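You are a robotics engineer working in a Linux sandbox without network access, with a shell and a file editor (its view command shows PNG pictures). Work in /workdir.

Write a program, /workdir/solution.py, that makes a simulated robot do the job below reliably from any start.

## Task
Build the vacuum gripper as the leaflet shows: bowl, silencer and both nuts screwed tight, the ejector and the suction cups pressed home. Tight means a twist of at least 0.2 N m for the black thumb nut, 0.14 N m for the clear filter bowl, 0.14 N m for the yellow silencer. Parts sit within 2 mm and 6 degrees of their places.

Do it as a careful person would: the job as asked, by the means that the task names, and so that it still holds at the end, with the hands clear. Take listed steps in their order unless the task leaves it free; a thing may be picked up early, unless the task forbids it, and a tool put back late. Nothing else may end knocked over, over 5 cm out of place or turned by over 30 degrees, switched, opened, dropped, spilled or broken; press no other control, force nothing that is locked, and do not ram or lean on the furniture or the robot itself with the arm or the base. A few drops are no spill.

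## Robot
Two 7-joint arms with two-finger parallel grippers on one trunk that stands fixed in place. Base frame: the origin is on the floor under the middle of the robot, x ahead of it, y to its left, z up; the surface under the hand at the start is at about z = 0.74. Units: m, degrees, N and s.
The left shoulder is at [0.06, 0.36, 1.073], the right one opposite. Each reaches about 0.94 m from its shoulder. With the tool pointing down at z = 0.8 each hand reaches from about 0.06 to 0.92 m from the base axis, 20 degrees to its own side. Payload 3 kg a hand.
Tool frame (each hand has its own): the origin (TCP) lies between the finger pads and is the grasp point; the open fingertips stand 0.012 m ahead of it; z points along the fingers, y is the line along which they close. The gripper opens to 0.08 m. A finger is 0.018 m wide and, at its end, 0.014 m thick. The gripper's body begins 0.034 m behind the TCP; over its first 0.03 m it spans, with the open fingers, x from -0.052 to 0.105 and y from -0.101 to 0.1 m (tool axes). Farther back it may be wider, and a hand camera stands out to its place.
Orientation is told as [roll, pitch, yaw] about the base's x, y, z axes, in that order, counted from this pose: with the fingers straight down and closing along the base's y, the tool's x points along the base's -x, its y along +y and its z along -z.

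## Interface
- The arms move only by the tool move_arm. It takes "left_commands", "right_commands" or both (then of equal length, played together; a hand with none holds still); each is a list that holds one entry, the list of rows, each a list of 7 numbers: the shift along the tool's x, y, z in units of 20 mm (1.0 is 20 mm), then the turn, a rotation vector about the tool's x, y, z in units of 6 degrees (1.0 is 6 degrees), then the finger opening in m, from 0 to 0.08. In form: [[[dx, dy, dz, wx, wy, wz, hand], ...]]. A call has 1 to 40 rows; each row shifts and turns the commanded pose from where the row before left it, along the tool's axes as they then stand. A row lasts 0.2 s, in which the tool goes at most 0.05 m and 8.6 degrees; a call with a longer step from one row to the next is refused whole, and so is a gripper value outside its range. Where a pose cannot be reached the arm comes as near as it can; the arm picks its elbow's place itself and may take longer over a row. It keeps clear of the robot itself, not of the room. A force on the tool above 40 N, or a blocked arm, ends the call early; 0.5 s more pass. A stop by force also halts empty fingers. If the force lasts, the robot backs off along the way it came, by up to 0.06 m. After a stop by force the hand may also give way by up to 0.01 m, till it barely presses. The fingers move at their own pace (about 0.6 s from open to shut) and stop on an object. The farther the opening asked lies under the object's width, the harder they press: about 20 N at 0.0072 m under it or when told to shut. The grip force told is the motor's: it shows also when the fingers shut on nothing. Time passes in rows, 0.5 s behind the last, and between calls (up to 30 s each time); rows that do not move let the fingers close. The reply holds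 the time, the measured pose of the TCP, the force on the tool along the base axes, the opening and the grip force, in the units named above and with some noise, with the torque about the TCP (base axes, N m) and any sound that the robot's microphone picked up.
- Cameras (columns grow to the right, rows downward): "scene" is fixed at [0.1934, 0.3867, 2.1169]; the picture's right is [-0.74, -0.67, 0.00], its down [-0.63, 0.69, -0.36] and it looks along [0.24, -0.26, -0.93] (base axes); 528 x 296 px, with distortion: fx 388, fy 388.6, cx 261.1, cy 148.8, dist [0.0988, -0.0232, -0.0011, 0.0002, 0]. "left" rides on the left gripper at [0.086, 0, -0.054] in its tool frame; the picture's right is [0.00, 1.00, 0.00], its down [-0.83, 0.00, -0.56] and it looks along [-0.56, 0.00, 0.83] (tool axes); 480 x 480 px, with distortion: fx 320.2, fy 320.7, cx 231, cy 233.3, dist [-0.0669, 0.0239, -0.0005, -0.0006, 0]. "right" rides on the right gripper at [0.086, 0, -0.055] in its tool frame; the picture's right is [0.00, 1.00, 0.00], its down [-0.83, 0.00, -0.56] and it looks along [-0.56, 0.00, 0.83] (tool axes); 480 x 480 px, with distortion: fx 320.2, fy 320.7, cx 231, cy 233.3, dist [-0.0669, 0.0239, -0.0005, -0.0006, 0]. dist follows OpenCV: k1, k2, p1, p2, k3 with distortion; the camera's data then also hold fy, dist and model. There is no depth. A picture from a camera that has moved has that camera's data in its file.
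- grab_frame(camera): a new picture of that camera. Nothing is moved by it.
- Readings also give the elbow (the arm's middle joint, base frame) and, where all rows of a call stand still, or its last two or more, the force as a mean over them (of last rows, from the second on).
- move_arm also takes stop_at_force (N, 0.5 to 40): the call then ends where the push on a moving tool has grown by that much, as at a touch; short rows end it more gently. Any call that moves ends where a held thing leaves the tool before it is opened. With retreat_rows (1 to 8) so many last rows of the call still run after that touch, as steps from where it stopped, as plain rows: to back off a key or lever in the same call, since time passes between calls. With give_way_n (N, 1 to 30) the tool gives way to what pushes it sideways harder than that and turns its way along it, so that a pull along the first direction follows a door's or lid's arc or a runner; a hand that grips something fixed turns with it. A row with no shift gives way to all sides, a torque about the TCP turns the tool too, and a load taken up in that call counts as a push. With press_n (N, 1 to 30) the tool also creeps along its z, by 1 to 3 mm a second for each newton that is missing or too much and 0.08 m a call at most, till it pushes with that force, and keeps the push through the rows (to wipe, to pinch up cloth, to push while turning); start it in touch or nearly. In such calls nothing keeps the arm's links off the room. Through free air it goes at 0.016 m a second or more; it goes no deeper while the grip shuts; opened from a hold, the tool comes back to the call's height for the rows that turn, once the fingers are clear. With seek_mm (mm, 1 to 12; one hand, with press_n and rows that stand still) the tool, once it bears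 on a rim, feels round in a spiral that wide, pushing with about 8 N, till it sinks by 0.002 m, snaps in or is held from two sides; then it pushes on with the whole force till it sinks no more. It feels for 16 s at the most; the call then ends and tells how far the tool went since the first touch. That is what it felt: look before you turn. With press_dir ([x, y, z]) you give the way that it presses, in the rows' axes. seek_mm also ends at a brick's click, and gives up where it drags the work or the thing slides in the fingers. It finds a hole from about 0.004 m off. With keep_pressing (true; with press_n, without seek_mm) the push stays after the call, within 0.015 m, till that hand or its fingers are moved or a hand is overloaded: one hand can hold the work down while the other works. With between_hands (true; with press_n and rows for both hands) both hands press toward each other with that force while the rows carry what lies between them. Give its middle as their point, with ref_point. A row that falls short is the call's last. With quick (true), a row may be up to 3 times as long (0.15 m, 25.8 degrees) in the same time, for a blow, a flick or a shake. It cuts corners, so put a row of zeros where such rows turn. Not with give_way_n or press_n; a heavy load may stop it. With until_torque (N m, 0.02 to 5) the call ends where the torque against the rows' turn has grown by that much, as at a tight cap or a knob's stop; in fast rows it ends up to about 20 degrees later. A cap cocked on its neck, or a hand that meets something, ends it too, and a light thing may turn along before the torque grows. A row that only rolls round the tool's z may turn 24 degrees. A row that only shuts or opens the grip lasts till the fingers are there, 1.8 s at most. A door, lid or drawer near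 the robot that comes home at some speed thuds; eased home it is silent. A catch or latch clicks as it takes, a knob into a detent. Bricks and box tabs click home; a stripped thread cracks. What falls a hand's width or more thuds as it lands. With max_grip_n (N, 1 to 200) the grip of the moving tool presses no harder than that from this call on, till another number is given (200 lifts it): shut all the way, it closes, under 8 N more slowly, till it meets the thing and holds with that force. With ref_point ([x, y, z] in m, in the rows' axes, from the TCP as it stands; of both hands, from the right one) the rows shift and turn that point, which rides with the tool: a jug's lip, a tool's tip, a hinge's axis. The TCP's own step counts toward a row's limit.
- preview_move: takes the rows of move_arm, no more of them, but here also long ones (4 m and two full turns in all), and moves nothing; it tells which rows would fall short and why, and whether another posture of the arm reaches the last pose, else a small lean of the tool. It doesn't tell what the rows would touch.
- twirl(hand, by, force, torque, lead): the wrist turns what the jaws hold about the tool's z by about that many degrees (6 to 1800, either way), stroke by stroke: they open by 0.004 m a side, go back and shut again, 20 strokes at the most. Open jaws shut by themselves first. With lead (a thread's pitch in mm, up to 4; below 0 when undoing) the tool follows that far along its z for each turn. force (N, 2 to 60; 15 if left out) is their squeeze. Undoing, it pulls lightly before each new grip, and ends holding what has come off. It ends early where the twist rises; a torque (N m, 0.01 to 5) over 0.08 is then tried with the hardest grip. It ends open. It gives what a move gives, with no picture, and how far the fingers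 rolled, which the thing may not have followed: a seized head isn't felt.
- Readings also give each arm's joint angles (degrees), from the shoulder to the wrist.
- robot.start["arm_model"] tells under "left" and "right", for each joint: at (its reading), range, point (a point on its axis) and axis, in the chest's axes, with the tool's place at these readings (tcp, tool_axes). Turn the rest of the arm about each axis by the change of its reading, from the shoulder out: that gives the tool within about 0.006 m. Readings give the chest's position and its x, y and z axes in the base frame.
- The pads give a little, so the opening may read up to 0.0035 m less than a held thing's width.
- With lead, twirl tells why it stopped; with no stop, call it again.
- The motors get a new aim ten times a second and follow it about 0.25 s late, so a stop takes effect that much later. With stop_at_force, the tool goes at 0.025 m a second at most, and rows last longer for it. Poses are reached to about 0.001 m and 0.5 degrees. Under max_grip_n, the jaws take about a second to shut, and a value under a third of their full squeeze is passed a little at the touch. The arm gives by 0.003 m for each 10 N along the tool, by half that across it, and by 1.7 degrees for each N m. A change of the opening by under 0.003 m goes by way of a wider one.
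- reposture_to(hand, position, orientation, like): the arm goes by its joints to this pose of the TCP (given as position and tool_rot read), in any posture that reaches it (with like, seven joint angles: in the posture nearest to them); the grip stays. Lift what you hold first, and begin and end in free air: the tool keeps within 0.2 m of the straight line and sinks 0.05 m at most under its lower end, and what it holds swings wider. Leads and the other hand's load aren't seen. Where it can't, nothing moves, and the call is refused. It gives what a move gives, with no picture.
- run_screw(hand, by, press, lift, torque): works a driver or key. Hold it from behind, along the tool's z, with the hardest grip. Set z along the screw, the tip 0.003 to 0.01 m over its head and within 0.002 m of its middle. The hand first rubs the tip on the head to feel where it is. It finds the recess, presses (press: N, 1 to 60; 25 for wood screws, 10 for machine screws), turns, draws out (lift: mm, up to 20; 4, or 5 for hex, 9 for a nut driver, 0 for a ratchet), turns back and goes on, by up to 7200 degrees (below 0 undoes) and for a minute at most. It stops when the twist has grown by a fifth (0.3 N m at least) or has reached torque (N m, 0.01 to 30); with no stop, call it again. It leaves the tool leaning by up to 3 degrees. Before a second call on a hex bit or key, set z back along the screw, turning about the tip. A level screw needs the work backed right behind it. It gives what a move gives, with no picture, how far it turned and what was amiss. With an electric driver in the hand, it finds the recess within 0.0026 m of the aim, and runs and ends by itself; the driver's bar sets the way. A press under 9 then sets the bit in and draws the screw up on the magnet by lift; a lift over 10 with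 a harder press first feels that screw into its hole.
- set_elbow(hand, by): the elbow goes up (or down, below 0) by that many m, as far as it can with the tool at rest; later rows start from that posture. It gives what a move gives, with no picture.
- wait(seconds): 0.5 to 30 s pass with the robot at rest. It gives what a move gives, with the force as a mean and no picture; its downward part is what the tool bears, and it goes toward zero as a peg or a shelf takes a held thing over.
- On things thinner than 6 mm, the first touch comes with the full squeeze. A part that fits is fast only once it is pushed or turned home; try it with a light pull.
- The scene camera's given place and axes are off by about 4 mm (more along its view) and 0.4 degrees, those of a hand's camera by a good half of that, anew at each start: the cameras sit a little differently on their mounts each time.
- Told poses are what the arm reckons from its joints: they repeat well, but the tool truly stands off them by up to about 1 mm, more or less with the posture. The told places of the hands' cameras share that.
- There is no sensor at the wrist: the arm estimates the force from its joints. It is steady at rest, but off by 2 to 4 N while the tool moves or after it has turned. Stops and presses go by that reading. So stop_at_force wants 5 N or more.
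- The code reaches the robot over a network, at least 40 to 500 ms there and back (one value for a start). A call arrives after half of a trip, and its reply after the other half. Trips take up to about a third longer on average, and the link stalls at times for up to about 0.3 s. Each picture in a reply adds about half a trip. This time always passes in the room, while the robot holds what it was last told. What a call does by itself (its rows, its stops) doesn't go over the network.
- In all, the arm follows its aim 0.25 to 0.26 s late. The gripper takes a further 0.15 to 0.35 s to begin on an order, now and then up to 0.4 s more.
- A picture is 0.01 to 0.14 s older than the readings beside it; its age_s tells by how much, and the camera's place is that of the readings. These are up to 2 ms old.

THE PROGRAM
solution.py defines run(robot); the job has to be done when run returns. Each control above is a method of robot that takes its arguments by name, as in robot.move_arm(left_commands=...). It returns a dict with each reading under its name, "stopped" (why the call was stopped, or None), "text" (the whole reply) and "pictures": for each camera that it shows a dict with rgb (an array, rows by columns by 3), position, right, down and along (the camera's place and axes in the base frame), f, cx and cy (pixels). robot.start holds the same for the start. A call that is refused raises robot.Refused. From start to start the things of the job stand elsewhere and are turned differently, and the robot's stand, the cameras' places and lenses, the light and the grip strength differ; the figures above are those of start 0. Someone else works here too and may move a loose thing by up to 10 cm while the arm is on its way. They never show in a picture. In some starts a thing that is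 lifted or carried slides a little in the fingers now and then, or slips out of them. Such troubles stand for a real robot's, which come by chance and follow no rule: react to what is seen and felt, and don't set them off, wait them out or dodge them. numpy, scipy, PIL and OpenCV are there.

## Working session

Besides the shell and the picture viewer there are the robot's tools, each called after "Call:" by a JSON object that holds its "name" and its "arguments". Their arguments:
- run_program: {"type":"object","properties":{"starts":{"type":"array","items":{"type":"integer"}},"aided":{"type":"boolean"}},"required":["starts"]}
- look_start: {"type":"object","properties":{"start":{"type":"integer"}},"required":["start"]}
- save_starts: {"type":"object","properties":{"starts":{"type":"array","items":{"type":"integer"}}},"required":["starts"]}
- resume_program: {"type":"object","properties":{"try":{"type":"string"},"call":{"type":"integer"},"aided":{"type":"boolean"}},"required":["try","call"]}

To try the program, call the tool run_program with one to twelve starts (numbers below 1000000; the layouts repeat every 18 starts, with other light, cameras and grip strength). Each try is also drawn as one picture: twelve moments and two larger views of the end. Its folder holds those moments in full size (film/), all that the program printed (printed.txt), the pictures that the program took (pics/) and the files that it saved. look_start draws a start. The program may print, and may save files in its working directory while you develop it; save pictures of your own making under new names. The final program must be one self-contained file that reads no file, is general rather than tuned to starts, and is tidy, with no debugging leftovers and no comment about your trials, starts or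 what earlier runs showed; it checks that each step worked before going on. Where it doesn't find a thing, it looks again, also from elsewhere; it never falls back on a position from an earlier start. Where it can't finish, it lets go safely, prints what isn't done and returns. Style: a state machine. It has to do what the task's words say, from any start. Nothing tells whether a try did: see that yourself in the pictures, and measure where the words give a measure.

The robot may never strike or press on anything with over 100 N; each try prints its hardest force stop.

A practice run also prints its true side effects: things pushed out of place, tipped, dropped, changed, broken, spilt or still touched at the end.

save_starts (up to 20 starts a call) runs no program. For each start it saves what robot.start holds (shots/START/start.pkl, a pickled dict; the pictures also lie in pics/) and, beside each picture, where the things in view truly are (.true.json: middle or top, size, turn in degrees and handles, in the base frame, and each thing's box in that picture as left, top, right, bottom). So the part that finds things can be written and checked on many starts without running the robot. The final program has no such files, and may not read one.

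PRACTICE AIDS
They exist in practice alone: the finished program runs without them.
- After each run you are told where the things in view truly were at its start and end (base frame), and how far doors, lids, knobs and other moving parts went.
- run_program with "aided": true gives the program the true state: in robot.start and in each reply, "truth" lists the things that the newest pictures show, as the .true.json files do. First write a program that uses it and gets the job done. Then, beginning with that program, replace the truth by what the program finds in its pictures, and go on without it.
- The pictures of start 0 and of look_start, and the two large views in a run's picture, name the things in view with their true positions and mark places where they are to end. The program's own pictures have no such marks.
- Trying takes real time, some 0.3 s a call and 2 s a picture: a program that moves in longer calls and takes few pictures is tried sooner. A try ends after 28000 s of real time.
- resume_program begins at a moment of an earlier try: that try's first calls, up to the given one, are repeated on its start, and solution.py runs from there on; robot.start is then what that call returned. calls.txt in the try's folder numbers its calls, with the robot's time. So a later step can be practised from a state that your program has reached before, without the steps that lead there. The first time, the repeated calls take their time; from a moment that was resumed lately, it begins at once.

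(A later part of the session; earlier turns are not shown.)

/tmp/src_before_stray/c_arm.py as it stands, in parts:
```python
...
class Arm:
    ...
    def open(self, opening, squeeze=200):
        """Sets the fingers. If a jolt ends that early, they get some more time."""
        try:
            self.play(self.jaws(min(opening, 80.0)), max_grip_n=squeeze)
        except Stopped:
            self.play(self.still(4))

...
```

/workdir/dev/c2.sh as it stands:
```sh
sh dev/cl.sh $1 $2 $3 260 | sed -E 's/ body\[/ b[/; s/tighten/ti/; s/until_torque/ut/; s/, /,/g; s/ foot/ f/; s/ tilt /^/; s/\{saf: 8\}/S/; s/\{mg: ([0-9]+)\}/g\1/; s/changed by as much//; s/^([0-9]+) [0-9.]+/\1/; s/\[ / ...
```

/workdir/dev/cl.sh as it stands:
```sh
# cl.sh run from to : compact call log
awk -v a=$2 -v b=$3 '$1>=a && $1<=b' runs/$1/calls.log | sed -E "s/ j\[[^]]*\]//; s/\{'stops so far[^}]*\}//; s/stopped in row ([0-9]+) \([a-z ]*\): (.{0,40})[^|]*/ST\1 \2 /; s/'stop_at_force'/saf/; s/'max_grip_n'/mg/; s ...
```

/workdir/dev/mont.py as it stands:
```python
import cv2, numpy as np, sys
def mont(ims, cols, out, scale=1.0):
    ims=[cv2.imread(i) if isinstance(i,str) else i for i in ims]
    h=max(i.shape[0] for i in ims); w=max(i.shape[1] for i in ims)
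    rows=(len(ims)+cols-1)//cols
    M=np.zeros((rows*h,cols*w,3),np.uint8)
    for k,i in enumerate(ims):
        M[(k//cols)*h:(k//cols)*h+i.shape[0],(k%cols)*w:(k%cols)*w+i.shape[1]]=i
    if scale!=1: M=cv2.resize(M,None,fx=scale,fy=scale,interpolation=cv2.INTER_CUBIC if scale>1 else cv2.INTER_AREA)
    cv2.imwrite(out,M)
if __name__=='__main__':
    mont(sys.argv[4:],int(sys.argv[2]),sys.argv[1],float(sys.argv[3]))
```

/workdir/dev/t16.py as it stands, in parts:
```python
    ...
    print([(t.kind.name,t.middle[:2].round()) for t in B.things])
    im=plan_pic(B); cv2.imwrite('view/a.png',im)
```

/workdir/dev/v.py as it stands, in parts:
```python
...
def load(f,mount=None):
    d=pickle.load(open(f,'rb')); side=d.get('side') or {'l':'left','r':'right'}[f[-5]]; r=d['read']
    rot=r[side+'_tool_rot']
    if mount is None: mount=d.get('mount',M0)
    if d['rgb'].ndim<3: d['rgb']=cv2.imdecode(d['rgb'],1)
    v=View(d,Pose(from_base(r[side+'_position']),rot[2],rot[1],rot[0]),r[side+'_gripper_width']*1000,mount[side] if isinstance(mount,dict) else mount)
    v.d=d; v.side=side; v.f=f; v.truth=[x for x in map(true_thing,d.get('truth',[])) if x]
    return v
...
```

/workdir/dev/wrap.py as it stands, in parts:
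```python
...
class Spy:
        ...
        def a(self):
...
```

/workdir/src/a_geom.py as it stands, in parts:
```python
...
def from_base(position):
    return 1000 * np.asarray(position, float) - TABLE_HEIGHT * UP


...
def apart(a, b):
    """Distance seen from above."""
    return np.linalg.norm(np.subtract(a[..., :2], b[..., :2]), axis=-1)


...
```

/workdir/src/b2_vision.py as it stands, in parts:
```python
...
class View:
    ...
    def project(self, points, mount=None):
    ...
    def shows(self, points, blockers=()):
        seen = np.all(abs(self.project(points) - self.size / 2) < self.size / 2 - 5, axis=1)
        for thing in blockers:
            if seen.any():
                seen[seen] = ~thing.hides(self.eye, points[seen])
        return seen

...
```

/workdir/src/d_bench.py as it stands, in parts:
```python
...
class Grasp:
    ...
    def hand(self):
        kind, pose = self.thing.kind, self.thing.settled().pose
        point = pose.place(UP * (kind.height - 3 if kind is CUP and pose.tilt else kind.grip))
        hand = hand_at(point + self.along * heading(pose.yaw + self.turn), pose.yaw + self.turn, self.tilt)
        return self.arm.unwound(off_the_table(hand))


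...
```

```bash
cd /workdir; python dev/ev.py runs/027* | grep -v slides | cut -c1-2600
```

```text
100 w34 | 99 ejec FELL ejector back 16 (array([ -1.4, -37. ,  11.3]), 90, 7.0) | 99 ejec aim: DROPPED on purpose | 115 ejec check: ejector is not on work | 153 ejec fetch: there is no room or no reach for next move | 184 ejec fetch: there is no room or no reach for next move | 215 ejec fetch: no ejector is in sight | 215 ejec SKIPPED ejector | 247 sile FELL silencer back 25 (array([-42.4, -70.8,  23. ]), 180, 29.0) | 247 sile aim: DROPPED on purpose | 264 sile check: silencer is not on work | 313 sile wig 38,38,38 | 320 sile The silencer is not home yet | 334 sile wig 39,39,39 | 341 sile The silencer is not home yet | 354 sile wig 39,39,39 | 361 sile The silencer is not home yet | 375 sile wig 39,39,39 | 382 sile The silencer is not home yet | 396 sile wig 39,39,39 | 403 sile The silencer is not home yet | 417 sile wig 39,39,39 | 424 sile The silencer is not home yet | 438 sile wig 39,39,39 | 445 sile The silencer is not home yet | 459 sile wig 39,38,38 | 466 sile The silencer is not home yet | 479 sile wig 39,39,39 | 486 sile The silencer is not home yet | 500 sile wig 39,39,39 | 507 sile The silencer is not home yet | 520 sile wig 39,39,39 | 527 sile The silencer is not home yet | 529 sile Not done: silencer, cross bar, cross bar, thumb nut, thumb nut, suction cup
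101 w34 | 64 elem wig 38,13,13 | 103 ejec FELL ejector back 28 (array([37.5, 55.6,  9.2]), 102, -44.0) | 103 ejec aim: DROPPED on purpose | 119 ejec check: ejector is not on work | 163 ejec UP^0 | 199 sile FELL silencer back 8 (array([ 70.5, -56.3,  25.2]), 161, -137.0) | 199 sile aim: DROPPED on purpose | 216 sile check: silencer is not on work | 260 sile LUMP w25.8 | 260 sile UP^180 | 302 sile wig 60,60,60 | 302 sile insert: silencer does not go on | 354 sile wig 60,60,60 | 354 sile insert: silencer does not go on | 407 sile wig 60,60,60 | 407 sile insert: silencer does not go on | 414 sile SKIPPED silencer | 460 bar wig 52,42,34,34,34 | 480 bar FELL cross bar back 22 None | 480 bar aim: DROPPED on purpose | 496 bar check: cross bar is not on work | 536 bar LUMP w19.8 | 536 bar UP^? | 593 nut FELL thumb nut back 8 None | 593 nut aim: DROPPED on purpose | 610 nut check: thumb nut is not on work | 668 nut check: thumb nut is not on work | 714 nut wig 56,56,56 | 714 nut insert: thumb nut does not go on | 767 nut wig 56,56,56 | 767 nut insert: thumb nut does not go on | 774 nut SKIPPED thumb nut | 833 cup FELL suction cup back 28 None | 833 cup aim: DROPPED on purpose | 867 cup wig 51,51,50 | 942 r The vacuum gripper is built.
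102 w12 | 94 ejec FELL ejector back 2 (array([ -96.8, -180.5, -687.5]), 90, -65.0) | 94 ejec aim: DROPPED on purpose | 110 ejec check: ejector is not on work | 146 ejec fetch: there is no room or no reach for next move | 178 ejec fetch: no ejector is in sight | 208 ejec fetch: no ejector is in sight | 208 ejec SKIPPED ejector | 238 sile FELL silencer back 17 (array([177.6,  91.5,  13. ]), 90, -156.0) | 238 sile aim: DROPPED on purpose | 253 sile check: silencer is not on work | 300 sile UP^90 | 305 sile fetch: silencer is not where it was | 352 sile UP^90 | 352 sile set_aside: there is no room or no reach for next move | 397 sile UP^0 | 428 bar FELL cross bar back 7 (array([-150.2,   -2.3,   13.2]), 0, -111.0) | 428 bar aim: DROPPED on purpose | 444 bar check: cross bar is not on work | 542 nut FELL thumb nut back 27 (array([-75.7,  -0.1,  54.5]), 0, -41.0) | 542 nut aim: DROPPED on purpose | 558 nut check: thumb nut is not on work | 604 nut wig 53,53,53 | 604 nut insert: thumb nut does not go on | 660 nut wig 53,52,53 | 660 nut insert: thumb nut does not go on | 715 nut wig 53,53,53 | 715 nut insert: thumb nut does not go on | 722 nut SKIPPED thumb nut | 759 cup FELL suction cup back 29 (array([-69. , -64.4,  12. ]), 69, -80.0) | 759 cup aim: DROPPED on purpose | 774 cup check: suction cup is not on work | 872 cup UP^0 | 906 cup fetch: no suction cup is in sight | 936 cup fetch: no suction cup is in sight | 966 cup fetch: no suction cup is in sight | 996 cup fetch: no suction cup is in sight | 1028 cup fetch: no suction cup is in sight | 1028 cup SKIPPED suction cup | 1031 l Traceback (most recent call last): | 1031 l IndexError: list index out of range
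103 w8 | 95 ejec FELL ejector back 11 (array([126. ,  75.1,   5.8]), 90, 36.0) | 95 ejec aim: DROPPED on purpose | 112 ejec check: ejector is not on work | 157 ejec LUMP w47.2 | 157 ejec UP^90 | 198 ejec UP^0 | 234 sile FELL silencer back 23 (array([ 182.7, -403.4, -681.2]), 90, 143.0) | 234 sile aim: DROPPED on purpose | 250 sile check: silencer is not on work | 288 sile fetch: no silencer is in sight | 318 sile fetch: no silencer is in sight | 350 sile fetch: no silencer is in sight | 350 sile SKIPPED silencer | 403 bar FELL cross bar back 27 (array([46.8, 11.6, 42.8]), 0, -82.0) | 403 bar aim: DROPPED on purpose | 419 bar check: cross bar is not on work | 462 bar LUMP w19.8 | 462 bar UP^0 | 515 nut fetch: thumb nut is not in fingers | 553 nut FELL thumb nut back 28 (array([-73.4, 210.4,   7.5]), 0, 132.0) | 553 nut aim: DROPPED on purpose | 569 nut check: thumb nut is not on work | 605 nut fetch: thumb nut is not in fingers | 643 nut fetch: thumb nut is not in fingers | 651 nut SKIPPED thumb nut | 680 nut fetch: thumb nut is not in fingers | 717 nut fetch: thumb nut is not in fingers | 767 nut wig 53,53,53 | 767 nut insert: thumb nut does not go on | 809 nut fetch: thumb nut is not in fingers | 858 nut wig 53,53,53 | 858 nut insert: thumb nut does not go on | 865 nut SKIPPED thumb nut | 979 cup FELL suction cup back 26 (array([ 75.7, -57.6,  58. ]), 0, 120.0) | 979 cup aim: DROPPED on purpose | 994 l The vacuum gripper is built.
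104 w0 | 28 elem place_body: 14 (left): held thing left tool | 132 ejec FELL ejector back 1 (array([58.1, 90.1, 24.2]), 90, -106.0) | 132 ejec aim: DROPPED on purpose | 149 ejec check: ejector is not on work | 184 ejec fetch: there is no room or no reach for next move | 218 ejec fetch: there is no room or no reach for next move | 248 ejec fetch: no ejector is in sight | 248 ejec SKIPPED ejector | 276 sile FELL silencer back 41 (array([ 4.4, 72.5, 13. ]), 90, -82.0) | 276 sile aim: DROPPED on purpose | 293 sile check: silencer is not on work | 329 sile fetch: there is no room or no reach for next move | 360 sile fetch: there is no room or no reach for next move | 389 sile fetch: there is no room or no reach for next move | 389 sile SKIPPED silencer | 421 bar FELL cross bar back 41 (array([-101.8,  -13.4,   10. ]), 90, -70.0) | 421 bar aim: DROPPED on purpose | 437 bar check: cross bar is not on work | 472 bar fetch: fingers met something on their way to cross bar | 506 bar fetch: there is no room or no reach for next move | 540 bar fetch: cross bar is not where it was | 544 bar SKIPPED cross bar | 615 nut FELL thumb nut back 47 (array([34.7, 62.6,  8. ]), 180, 129.0) | 615 nut aim: DROPPED on purpose | 631 nut check: thumb nut is not on work | 666 nut fetch: no thumb nut is in sight | 698 nut fetch: no thumb nut is in sight | 729 nut fetch: no thumb nut is in sight | 729 nut SKIPPED thumb nut | 758 cup FELL suction cup back 1 (array([-83.6, -42.5,  12. ]), 69, -119.0) | 758 cup aim: DROPPED on purpose | 796 cup check: suction cup is not on work | 857 cup fetch: fingers met something on their way to suction cup | 927 cup UP^0 | 952 r The vacuum gripper is built.
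96 w7 | 35 elem UP^0 | 40 elem place_body: 16 (left): force on tool passed its limit at 40 N (readings are | 145 ejec FELL ejector back 38 (array([ 50.3, -28.8,  30.2]), 0, 102.0) | 145 ejec aim: DROPPED on purpose | 162 ejec check: ejector is not on work | 198 ejec fetch: ejector is not where it was | 231 ejec fetch: ejector is not where it was | 264 ejec fetch: there is no room or no reach for next move | 264 ejec SKIPPED ejector | 296 sile FELL silencer back 8 (array([ 9.9, -3.1, 57. ]), 25, 150.0) | 296 sile aim: DROPPED on purpose | 310 sile check: silencer is not on work | 354 sile LUMP w25.8 | 354 sile UP^0 | 408 bar FELL cross bar back 10 (array([-46. ,  -2.1,  27.3]), 180, -88.0) | 408 bar aim: DROPPED on purpose | 425 bar check: cross bar is not on work | 472 bar wig 38,36,37 | 487 bar fetch: cross bar is not where it was | 521 bar fetch: no cross bar is in sight | 551 bar fetch: no cross bar is in sight | 583 bar fetch: no cross bar is in sight | 613 bar fetch: no cross bar is in sight | 613 bar SKIPPED cross bar | 668 nut aim: 13 (left): held thing left tool | 680 nut check: thumb nut is not on work | 810 cup check: suction cup is not on work | 877 cup UP^0 | 882 cup FELL suction cup back 3 (array([82.4, 50.3, 12.9]), 0, -27.0) | 882 cup aim: DROPPED on purpose | 899 l The vacuum gripper is built.
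98 w8 | 84 bowl wig 38,38,38 | 99 ejec FELL ejector back 41 (array([ 51.1, -30.9,  29.6]), 0, 16.0) | 99 ejec aim: DROPPED on purpose | 115 ejec check: ejector is not on work | 150 ejec fetch: there is no room or no reach for next move | 215 sile FELL silencer back 16 (array([ 328.9, -128.3,   12.8]), 90, -75.0) | 215 sile aim: DROPPED on purpose | 231 sile check: silencer is not on work | 276 sile UP^0 | 304 bar FELL cross bar back 37 (array([-33.9,  -1.9,  83.5]), 0, -84.0) | 304 bar aim: DROPPED on purpose | 321 bar check: cross bar is not on work | 361 bar LUMP w19.7 | 361 bar UP^0 | 425 bar aim: 8 (left): held thing left tool | 480 nut FELL thumb nut back 8 (array([-33.1, -42.4,  13.9]), 180, -128.0) | 480 nut aim: DROPPED on purpose | 497 nut check: thumb nut is not on work | 552 nut fetch: no thumb nut is in sight | 582 nut fetch: there is no room or no reach for next move | 614 nut fetch: no thumb nut is in sight | 645 nut fetch: no thumb nut is in sight | 675 nut fetch: no thumb nut is in sight | 675 nut SKIPPED thumb nut | 770 cup FELL suction cup back 4 (array([ -3.9, -77.1,  12.5]), 69, -2.0) | 770 cup aim: DROPPED on purpose | 786 cup check: suction cup is not on work | 829 cup LUMP w31.6 | 829 cup UP^69 | 868 cup UP^0 | 920 r The vacuum gripper is built.
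99 w9 | 101 ejec FELL ejector back 1 (array([24.3, -0.7, 49.1]), 0, -132.0) | 101 ejec aim: DROPPED on purpose | 114 ejec The ejector is not home yet | 143 sile FELL silencer back 38 (array([109. , 103.5,  13.1]), 90, 128.0) | 143 sile aim: DROPPED on purpose | 159 sile check: silencer is not on work | 197 sile fetch: there is no room or no reach for next move | 228 sile fetch: there is no room or no reach for next move | 260 sile fetch: there is no room or no reach for next move | 262 sile SKIPPED silencer | 299 bar aim: 15 (left): held thing left tool | 304 bar check: cross bar is not on work | 361 bar FELL cross bar back 29 (array([52.5, 37.2, 38. ]), 21, -99.0) | 361 bar aim: DROPPED on purpose | 377 bar check: cross bar is not on work | 418 bar LUMP w19.8 | 418 bar UP^21 | 418 bar set_aside: there is no room or no reach for next move | 461 bar LUMP w19.8 | 461 bar UP^20 | 461 bar set_aside: there is no room or no reach for next move | 505 bar LUMP w19.8 | 505 bar UP^0 | 549 bar wig 46,44,35,34,34 | 592 nut FELL thumb nut back 47 (array([31.6, 16.8, 39.5]), 10, -14.0) | 592 nut aim: DROPPED on purpose | 609 nut check: thumb nut is not on work | 645 nut fetch: no thumb nut is in sight | 675 nut fetch: fingers met something on their way to thumb nut | 710 nut fetch: fingers met something on their way to thumb nut | 715 nut SKIPPED thumb nut | 751 cup LUMP w28.3 | 751 cup UP^0 | 832 cup FELL suction cup back 35 (array([  88.6, -118. ,   12.4]), 69, -103.0) | 832 cup aim: DROPPED on purpose | 911 cup UP^0 | 936 r The vacuum gripper is built.
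```

```bash
cd /workdir && sh dev/c2.sh 027_start96 22 48; grep -n -B12 -A3 "thumb nut is not in the fingers" runs/027_start103/printed.txt | head -50 | cut -c1-200; sh dev/c2.sh 027_start103 508 516
```

```text
23 survey r n8 at[700.3 -50 288.2] rot[-0.1,5.0,0.1] F[-1.1,1.7,0.2] w80.0 g0 | [-92.3 192 -262.2] f 0 yaw 91^0 b[608 142] 91
25 survey r n10 at[700.4 -299.6 288.5] rot[-0.1,5.0,0.1] F[-1.9,1.6,-0.3] w80.0 g0 | [-92.4 441.6 -262.5] f 0 yaw 91^0 b[608 142] 91
27 survey r n7 at[574.6 -339.7 282] rot[0.1,9.9,0.2] F[0.3,2.3,0.6] w80.0 g0 | [33.4 481.7 -256] f 0 yaw 91^0 b[608 142] 91
29 place_body repo r n0 {'hand': 'right','position': [0.37,-0.36007599999999995,1.07],'orientation': [0,0,0],'like': [np.float64(0.0),-45,0,155,0,70,np.float64(0.0)]} at[369.6 -359.8 329.4] rot[0.1,-0.2,0.1] F[0.2,2.9,0.0] w80.0 g0
30 place_body l n19 at[465.5 103.6 84.3] rot[-0.2,0.1,-74.7] F[2.1,-1.5,-1.0] w44.0 g0 | [142.5 38.4 -58.3] f 0 yaw 91^0 b[608 142] 91
32 place_body l n3 at[465.8 103.5 46.1] rot[-0.2,0.1,-74.8] F[1.3,-2.9,1.1] w44.0 g0 | [142.2 38.5 -20.1] f 0 yaw 91^0 b[608 142] 91
33 place_body l n7 S at[465.5 103.7 20.9] rot[-0.2,0.1,-74.7] F[0.8,0.2,1.4] w44.0 g0 | [142.5 38.3 5.1] f 0 yaw 91^0 b[608 142] 91
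34 place_body l n3 S at[466 103.9 15.8] rot[-0.2,0.1,-74.7] F[0.5,1.1,0.0] w44.0 g0 | [142 38.1 10.2] f 0 yaw 91^0 b[608 142] 91
35 place_body l n1 g30 at[466.1 103.9 15.9] rot[-0.2,0.1,-74.7] F[0.0,1.3,-0.6] w25.4 g24 | [141.9 38.1 10.1] f 0 yaw 91^0 b[608 142] 91
36 set_aside l n19 at[399 200.9 55.7] rot[0.0,0.3,0.3] F[-2.0,3.2,-3.4] w25.4 g25 | [209 -58.9 -29.7] f 0 yaw 91^0 b[608 142] 91
37 set_aside l n9 S at[399.7 200.3 21.5] rot[0.1,0.3,0.4] F[-0.1,-0.4,0.0] w25.4 g24 | [208.3 -58.3 4.5] f 0 yaw 91^0 b[608 142] 91
38 set_aside l n5 S at[399.4 200.6 15.1] rot[0.1,0.3,0.4] F[1.3,0.3,0.7] w25.4 g24 | [208.6 -58.6 10.9] f 0 yaw 91^0 b[608 142] 91
39 set_aside l n1 g200 at[399.5 200.7 14.4] rot[0.1,0.3,0.4] F[1.3,-0.2,0.1] w44.5 g0 | [208.5 -58.7 11.6] f 0 yaw 91^0 b[608 142] 91
40 set_aside l n4 at[399.4 201 54.2] rot[0.1,0.2,0.4] F[0.2,-1.4,-1.0] w44.5 g0 | [208.6 -59 -28.2] f 0 yaw 91^0 b[608 142] 91
41 place_body l n22 at[605.7 141.3 83.5] rot[-0.3,0.2,-89.3] F[3.1,-2.7,2.6] w56.5 g0 | [2.3 0.7 -57.5] f 0 yaw 91^0 b[608 142] 91
43 place_body l n1 at[608 142.1 76.1] rot[-0.3,0.1,-89.8] F[1.3,-2.7,2.7] w56.5 g0 | [0 -0.1 -50.1] f 0 yaw 91^0 b[608 142] 91
44 place_body l n13 S at[607.6 141.9 25.8] rot[-0.3,0.2,-89.7] F[-0.1,0.2,-0.1] w56.5 g0 | [0.4 0.1 0.2] f 0 yaw 91^0 b[608 142] 91
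45 place_body l n3 S at[607.3 142.1 20.7] rot[-0.3,0.1,-89.8] F[0.0,1.1,-0.1] w56.5 g0 | [0.7 -0.1 5.3] f 0 yaw 91^0 b[608 142] 91
46 place_body l n1 g30 at[607.3 142.2 20.7] rot[-0.1,0.1,-89.6] F[-0.2,-1.5,2.8] w40.0 g27 | [0.7 -0.2 5.3] f 0 yaw 90^0 b[608 142] 90
47 place_body l n16 at[552.4 82.7 42.3] rot[-0.2,0.1,-89.7] F[0.0,0.8,2.5] w33.8 g0 ST16 passed its limit a | [-0.4 0.3 -16.3] f 0 yaw 91^0 b[552 83] 91
48 recover l n1 g200 at[552.3 82.7 42.2] rot[-0.2,0.1,-89.7] F[0.8,0.5,0.9] w44.0 g0 | [-0.3 0.3 -16.2] f 0 yaw 91^0 b[552 83] 91
97- 462  937.6 set_aside  bar      l foot 31.0 w47.9 cpu0.6 | part-tcp[-30.  -49.5 -14.4] foot 0 yaw -82 tilt 0 body[542.  93.] -89
98- 468  987.2 survey     bar      l foot 31.0 w79.9 cpu3.2 | part-tcp[  13.2 -164.1 -317.7] foot 0 yaw -82 tilt 0 body[542.  93.] -89
99-        spot bar L0.92 z0.2 err [0.6 0.4] 0
100- 494 1006.8 fetch      bar      l foot 31.0 w19.4 cpu0.1 | part-tcp[-35.7  -5.3  -0.2] foot 0 yaw -81 tilt 0 body[542.  93.] -89
101-        spot body L0.74 z0.3 err [ 0.1 -0.8] 0
102- 502 1018.1 aim        bar      l foot 59 w19.4 cpu0.1 | part-tcp[35.8  1.4  0.2] foot 56 yaw 92 tilt 0 body[542.  93.] -89
103- 506 1023.1 insert     bar      l foot 30 w19.4 cpu0.0 | part-tcp[35.3  1.1  0.4] foot 30 yaw 91 tilt 0 body[542.  93.] -89
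104- 507 1026.4 release    bar      l foot 30 w28.4 cpu0.0 | part-tcp[ 36.2   0.4 -61.6] foot 30 yaw 91 tilt 0 body[542.  93.] -89
105-        spot body L0.73 z0.5 err [ 0.2 -0.6] 0
106- 509 1041.7 check      nut      l foot 31.1 w9.0 cpu0.1 
107-        spot nut L0.87 z0.1 err [ 0.  -0.2] 0
108- 515 1059.3 fetch      nut      l foot 31.1 w0.0 cpu0.2 | part-tcp[-73.1  17.1  -6.5] foot 0 yaw -19 tilt 0 body[542.  93.] -89
109:Setback in fetch: the thumb nut is not in the fingers
110- 523 1065.7 recover    nut      l foot 31.1 w10.1 cpu0.0 | part-tcp[ -73.    17.3 -131.4] foot 0 yaw -19 tilt 0 body[542.  93.] -89
111- 527 1114.5 survey     nut      l foot 31.1 w79.9 cpu3.9 | part-tcp[ 241.1 -114.9 -322.6] foot 0 yaw -19 tilt 0 body[542.  93.] -89
112-        spot nut L0.82 z-0.0 err [0.3 0. ] 0
113- 553 1132.9 fetch      nut      l foot 31.1 w23.8 cpu0.1 | part-tcp[-0.9  0.8 -6.5] foot 0 yaw -19 tilt 0 body[542.  93.] -89
114-   FELL thumb nut back 28 (array([-73.4, 210.4,   7.5]), 0, 132.0)
115-Setback in aim: DROPPED on purpose
116- 565 1145.9 recover    nut      l foot 31.1 w10.1 cpu0.0 | part-tcp[ 199.2  -22.  -131.4] foot 0 yaw 132 tilt 0 body[542.  93.] -89
117-        spot body L0.81 z-0.2 err [ 1.  -0.8] 0
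118- 569 1156.3 check      nut      l foot 37.4 w11.9 cpu0.1 
119-Setback in check: the thumb nut is not on the work
120- 575 1161.6 recover    nut      l foot 37.4 w22.0 cpu0.0 | part-tcp[ 210.4    3.1 -131.4] foot 0 yaw 132 tilt 0 body[542.  93.] -89
121- 579 1211.8 survey     nut      l foot 37.4 w79.6 cpu3.8 | part-tcp[  64.2  111.8 -317.2] foot -5 yaw -60 tilt 90 body[542.  93.] -89
122-        spot nut L0.52 z0.3 err [3.7 0.5] 90
123- 605 1230.7 fetch      nut      l foot 37.4 w0.0 cpu0.1 | part-tcp[-31.3  50.4  -1.7] foot -5 yaw 42 tilt 90 body[542.  93.] -89
124:Setback in fetch: the thumb nut is not in the fingers
125- 613 1237.2 recover    nut      l foot 37.4 w10.1 cpu0.0 | part-tcp[ -28.6   52.5 -127.2] foot -5 yaw 42 tilt 90 body[542.  93.] -89
126- 617 1287.9 survey     nut      l foot 37.4 w79.9 cpu3.8 | part-tcp[  39.4  165.4 -317.7] foot -5 yaw 42 tilt 90 body[542.  93.] -89
127-        spot nut L0.43 z0.3 err [ 3.4 -2.3] 90
128- 643 1307.5 fetch      nut      l foot 37.4 w15.8 cpu0.1 | part-tcp[-3.2 -0.3 -1.1] foot -5 yaw 15 tilt 90 body[542.  93.] -89
129:Setback in fetch: the thumb nut is not in the fingers
130- 651 1313.0 recover    nut      l foot 37.4 w25.9 cpu0.0 | part-tcp[  -2.6   -0.5 -127.4] foot -6 yaw 16 tilt 90 body[542.  93.] -89
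131-SKIPPED thumb nut
132- 654 1358.9 survey     nut      l foot 37.4 w79.9 cpu3.1 | part-tcp[  40.3  161.8 -318.1] foot -6 yaw 16 tilt 90 body[542.  93.] -89
133-        spot nut L0.53 z0.3 err [ 1.8 -3.3] 90
134- 680 1376.4 fetch      nut      l foot 37.4 w15.8 cpu0.1 | part-tcp[ 5.4 -2.  -2.9] foot -5 yaw -15 tilt 90 body[542.  93.] -89
135:Setback in fetch: the thumb nut is not in the fingers
136- 687 1383.0 recover    nut      l foot 37.4 w25.9 cpu0.0 | part-tcp[   1.5    0.3 -127.3] foot -5 yaw -15 tilt 90 body[542.  93.] -89
137- 691 1430.7 survey     nut      l foot 37.4 w79.6 cpu3.1 | part-tcp[  42.1  159.5 -317.4] foot -5 yaw -15 tilt 90 body[542.  93.] -89
138-        spot nut L0.55 z0.2 err [-0.  -3.3] 90
139- 717 1448.7 fetch      nut      l foot 37.4 w15.8 cpu0.1 | part-tcp[ 1.2 -0.1 -1.8] foot -5 yaw 0 tilt 90 body[542.  93.] -89
140:Setback in fetch: the thumb nut is not in the fingers
141- 725 1455.2 recover    nut      l foot 37.4 w25.9 cpu0.0 | part-tcp[   0.7    5.  -128. ] foot -6 yaw 0 tilt 90 body[542.  93.] -89
142- 729 1505.7 survey     nut      l foot 37.4 w79.9 cpu3.2 | part-tcp[  43.3  161.2 -317.8] foot -6 yaw 0 tilt 90 body[542.  93.] -89
143-        spot nut L0.58 z0.2 err [ 0.7 -3.2] 90
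144- 755 1523.1 fetch      nut      l foot 37.4 w23.8 cpu0.1 | part-tcp[-0.4  3.2 -2.4] foot -5 yaw 1 tilt 88 body[542.  93.] -89
145-        spot body L0.75 z0.1 err [ 0.4 -0.4] 0
146- 763 1533.0 aim        nut      l foot 59 w23.8 cpu0.1 | part-tcp[-3.1  2.  -2.2] foot 55 yaw 62 tilt 89 body[542.  93.] -89
508 release l n1 g200 at[508.5 17 43.4] rot[-0.1,0.0,-178.8] F[0.0,-1.5,-1.1] w28.4 g0 | [35.5 0 -0.4] f 30 yaw 91^0 b[542 93] -89
509 release l n6 at[507.8 16.6 104.6] rot[-0.1,0.1,-178.8] F[-0.1,1.1,-1.8] w28.4 g0 | [36.2 0.4 -61.6] f 30 yaw 91^0 b[542 93] -89
510 check l n30 at[544.2 17.3 114.4] rot[0.2,0.1,1.2] F[-3.4,0.6,4.4] w28.4 g0 | [-0.2 -0.3 -71.4] f 30 yaw 91^0 b[542 93] -89
512 check l n1 g200 at[544.1 17.2 114.5] rot[0.2,0.1,1.1] F[-3.8,0.4,3.9] w9.0 g0 | [-0.1 -0.2 -71.5] f 30 yaw 91^0 b[542 93] -89
513 check l n4 at[544 17.8 77.9] rot[0.2,0.1,1.1] F[-4.8,1.0,3.2] w9.0 g0 | [0 -0.8 -34.9] f 30 yaw 91^0 b[542 93] -89
514 check l n18 S at[544.9 17.7 52.8] rot[0.2,0.1,1.2] F[2.0,1.6,-1.4] w9.0 g0 ST17  | [-0.9 -0.7 -9.8] f 30 yaw 91^0 b[542 93] -89
515 check l n1 at[543.7 17.9 61.1] rot[0.2,0.1,1.1] F[1.1,0.5,-2.4] w9.0 g0 | [0.3 -0.9 -18.1] f 30 yaw 91^0 b[542 93] -89
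516 fetch l n5 at[544.2 17.4 189.7] rot[0.2,0.1,1.2] F[2.6,-0.8,-1.2] w9.0 g0 | [206.8 153.6 -181.7] f 0 yaw 132^0 b[542 93] -89
```

```bash
cd /workdir && python dev/ev.py runs/025* runs/024* | cut -c1-700; grep -h "FELL thumb" runs/026*/printed.txt; ls runs | sed 's/_start.*//' | uniq -c | tr '\n' ' '
```

```text
82 w8 | 370 nut wig 47,48,48 | 370 nut insert: thumb nut does not go on | 585 r The vacuum gripper is built.
83 w6 | 543 r The vacuum gripper is built.
84 w9 | 87 bowl wig 41,41,38,38,38 | 314 nut REFUSED move_arm row 1 steps farther than a row can; nothing moved | 320 nut tighten: row 1 steps farther than a row can; nothing moved | 337 nut The thumb nut is not home yet | 385 nut REFUSED move_arm row 1 steps farther than a row can; nothing moved | 385 nut tighten: row 1 steps farther than a row can; nothing moved | 394 nut The thumb nut is not home yet | 502 nut tighten: 1 (right): held thing left tool | 521 nut The thumb nut is not home yet | 568 nut tighten: 1 (right): held thing left tool | 575 nut The thumb nut is not home yet | 622 nut tighten: 1 (right): held thing left tool | 641 nut The thumb nut is not home yet | 821 r The vacuum g
    slides 84 w26 [ 0  0 -4]^1
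85 w5 | 237 bar fetch: cross bar is not where it was | 554 l The vacuum gripper is built.
    slides 455 w26 [0 2 1]^1
86 w12 | 272 bar wig 46,42,35,34,32 | 366 nut wig 53,53,53 | 551 r The vacuum gripper is built.
87 w8 | 351 nut wig 49,49,49 | 351 nut insert: thumb nut does not go on | 564 r The vacuum gripper is built.
    slides 348 w24 [-1  0 -3]^0
88 w1 | 66 elem release: 1 (right): held thing left tool | 98 elem fetch: no filter element is in sight | 128 elem fetch: no filter element is in sight | 158 elem fetch: no filter element is in sight | 189 elem fetch: no filter element is in sight | 219 elem fetch: no filter element is in sight | 249 elem fetch: no filter element is in sight | 280 elem fetch: no filter element is in sight | 309 elem fetch: no filter element is in sight | 309 elem Not done: filter element, filter bowl, ejector, silencer, cross bar, cross 
89 w4 | 560 r The vacuum gripper is built.
90 w5 | 250 bar fetch: cross bar is not in fingers | 548 r The vacuum gripper is built.
    slides 236 w20 [-1  0 -2]^4
91 w6 | 546 l The vacuum gripper is built.
92 w18 | 179 sile wig 38,38,38 | 247 bar wig 53,49,46,45,44 | 247 bar insert: cross bar does not go on | 292 bar fetch: cross bar is not where it was | 580 cup wig 56,56,54 | 626 r The vacuum gripper is built.
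93 w9 | 383 nut run_down: 7 (right): force on tool passed its limit at 40 N (readings are f | 393 nut The thumb nut is not home yet | 516 cup wig 55,55,55 | 516 cup insert: suction cup does not go on | 666 r The vacuum gripper is built.
70 w5 | 178 bar aim: cross bar touched too early | 392 r The vacuum gripper is built.
    slides 179 w20 [-1  1 -2]^4
71 w3 | 340 r The vacuum gripper is built.
72 w5 | 151 bar fetch: cross bar is not where it was | 215 bar aim: 8 (left): held thing left tool | 411 r The vacuum gripper is built.
73 w3 | 337 l The vacuum gripper is built.
74 w6 | 180 bar aim: 18 (left): held thing left tool | 335 cup fetch: suction cup is not in fingers | 410 cup stand_up: 16 (right): held thing left tool | 476 r The vacuum gripper is built.
    slides 159 w19 [ 0  0 -3]^4
75 w3 | 72 bowl fetch: filter bowl is not where it was | 368 r The vacuum gripper is built.
76 w4 | 343 r The vacuum gripper is built.
77 w5 | 341 r The vacuum gripper is built.
78 w1 | 198 nut aim: 15 (left): held thing left tool | 372 r The vacuum gripper is built.
    slides 177 w20 [ 0  0 -3]^4
79 w9 | 276 cup wig 51,50,50 | 334 cup wig 50,50,50 | 349 r The vacuum gripper is built.
80 w7 | 349 r The vacuum gripper is built.
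81 w3 | 125 sile fetch: silencer is not where it was | 378 r The vacuum gripper is built.
   FELL thumb nut back 41 (array([-43. , -93.9,   7.8]), 0, 152.0)
   FELL thumb nut back 41 (array([-105.3,   27.8,    7.9]), 0, -125.0)
   FELL thumb nut back 41 (array([-110.8, -263.3,   12.7]), 90, -178.0)
   FELL thumb nut back 41 (array([-115.2,    9.3,    8.4]), 0, 152.0)
      1 002       1 003       1 004       1 005       1 006       1 007       6 008       1 009       1 010       1 011       1 012       9 013       9 014       1 015       1 016       1 017       4 018       1 019       4 020       4 021       4 022       4 023      12 024      12 025       4 026       8 027 
```

```bash
cd /workdir && for d in runs/02[0-3]*; do grep -A3 -H "^Setback in fetch: DROPPED" $d/printed.txt | grep "survey *nut" | sed -E 's/printed.txt.*(foot [-0-9]+ yaw)/\1/' | cut -c1-80; done; cat dev/v.py; cat dev/t10.py
```

```text
import pickle,glob,sys,time,os
sys.path.insert(0,'/workdir/dev')
for _f in ('a_geom','b1_things','b2_vision','c_arm','d_bench','e_job'): exec(compile(open('/workdir/src/%s.py'%_f).read(),'/workdir/src/%s.py'%_f,'exec'))
from mont import mont
np.set_printoptions(suppress=True,precision=2,linewidth=200)
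KN={'body':BODY,'element':FILTER,'bowl':BOWL,'ejector':EJECTOR,'silencer':SILENCER,'bar':BAR,'nut':NUT,'cup':CUP,'stand':STAND}
def true_thing(t):
    for n,k in KN.items():
        if n in t['name']:
            return Thing(k,Pose(vec(t['centre'][0]*1000,t['centre'][1]*1000,t['foot_top_z'][0]*1000-740),t['yaw']+(90 if k in(BAR,STAND) else 0)))
M0=vec(-85.7,0,54.3,0,0,0)
def load(f,mount=None):
    d=pickle.load(open(f,'rb')); side=d.get('side') or {'l':'left','r':'right'}[f[-5]]; r=d['read']
    rot=r[side+'_tool_rot']
    if mount is None: mount=d.get('mount',M0)
    if d['rgb'].ndim<3: d['rgb']=cv2.imdecode(d['rgb'],1)
    v=View(d,Pose(from_base(r[side+'_position']),rot[2],rot[1],rot[0]),r[side+'_gripper_width']*1000,mount[side] if isinstance(mount,dict) else mount)
    v.d=d; v.side=side; v.f=f; v.truth=[x for x in map(true_thing,d.get('truth',[])) if x]
    return v
def draw(v,things,scale=3,crop=None,blockers=()):
    im=cv2.resize(v.d['rgb'][...,::-1],None,fx=scale,fy=scale,interpolation=cv2.INTER_CUBIC)
    for t in things:
        o=Outline(v,t,3,blockers)
        for p,s in zip(o.pixels,o.support): cv2.circle(im,tuple(int(x) for x in np.round((p+.5)*scale-.5)),1,(0,255,0) if s else (255,0,255),-1)
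    if crop:
        c=v.project(things[0].middle); im=cv2.getRectSubPix(im,(crop,crop),tuple(float(x) for x in np.round(c*scale)))
    return im
# offline: surveys -> found things vs truth
exec(open('dev/v.py').read())
import re
def surveys(d):
    fs=[f for f in sorted(glob.glob(d+'/v*.pkl')) if 'survey' in f or 'again' in f] or sorted(glob.glob(d+'/s??.pkl'))
    return [fs[i:i+12] for i in range(0,len(fs)-11,12)]
def truth_of(vs):
    T=[]
    for v in vs[::-1]:
        for t in v.d['truth']:
            k=next((k for n,k in KN.items() if n in t['name']),None)
            if k and not any(u[0] is k and apart(u[1],from_base(t['centre']))<8 for u in T): T.append((k,from_base(t['centre']),t['tilt'],t['foot_top_z'][0]*1000-740))
    return T
if __name__=='__main__':
  for d in sys.argv[2:]:
    for fs in surveys(d)[slice(*eval(sys.argv[1]))]:
        vs=[load(f) for f in fs]
        for side in('left','right'):
            own=[v for v in vs if v.side==side]
            if not np.any(own[0].d.get('mount',M0)[3:]): calibrate(own,M0)
        B=Bench(()); t0=time.process_time(); B.take_stock(vs,[STEPS[i] for i in vs[0].d.get('mounted',[])]); t1=time.process_time(); T=truth_of(vs); out=[]; worst=0
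        for k,c,tilt,foot in T:
            if foot>9: continue
            m=min((t for t in B.things if t.kind.name==k.name),key=lambda t:apart(t.middle,c),default=None)
            if not m or apart(m.middle,c)>8 or abs(m.pose.tilt-tilt)>10: out.append('%s%s^%d:%s'%(k.name[-7:],c[:2],tilt,m and '%.0fmm^%d'%(apart(m.middle,c),m.pose.tilt)))
            else: worst=max(worst,apart(m.middle,c))
        print(fs[0][5:22],'cpu%.1f n%d worst%.1f'%(t1-t0,len(B.loose),worst),' '.join(out),flush=True)
```

```bash
cd /workdir && cat > dev/t17.py <<'EOF'
# nut close views: stances
exec(open('dev/v.py').read())
ims=[]
for f in sys.argv[1:]:
    v=load(f)
    for t in v.d['truth']:
        if 'nut' in t['name']:
            c=from_base(t['centre'])
            if apart(c,v.hand.at)<30 or ('survey' in f and t['tilt']>20 and v.shows(c[None],[v.fingers])[0]):
                p=v.project(c); s=3 if 'survey' not in f else 6
                im=cv2.getRectSubPix(cv2.resize(v.d['rgb'][...,::-1],None,fx=s,fy=s,interpolation=cv2.INTER_CUBIC),(300,300),tuple(float(x) for x in p*s))
                im=np.uint8(255*(im/255)**0.6)
                cv2.putText(im,'%s ^%d'%(f[14:24],t['tilt']),(3,14),0,0.5,(0,0,255)); ims.append(im)
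mont(ims[:20],5,'view/a.png'); print(len(ims))
EOF
python dev/t17.py runs/027_start103/v0[5678]*fetch.pkl runs/027_start102/v0[56]*fetch.pkl runs/027_start101/v0[567]*fetch.pkl runs/027_start104/v06[456]*survey.pkl
```

```text
18
```

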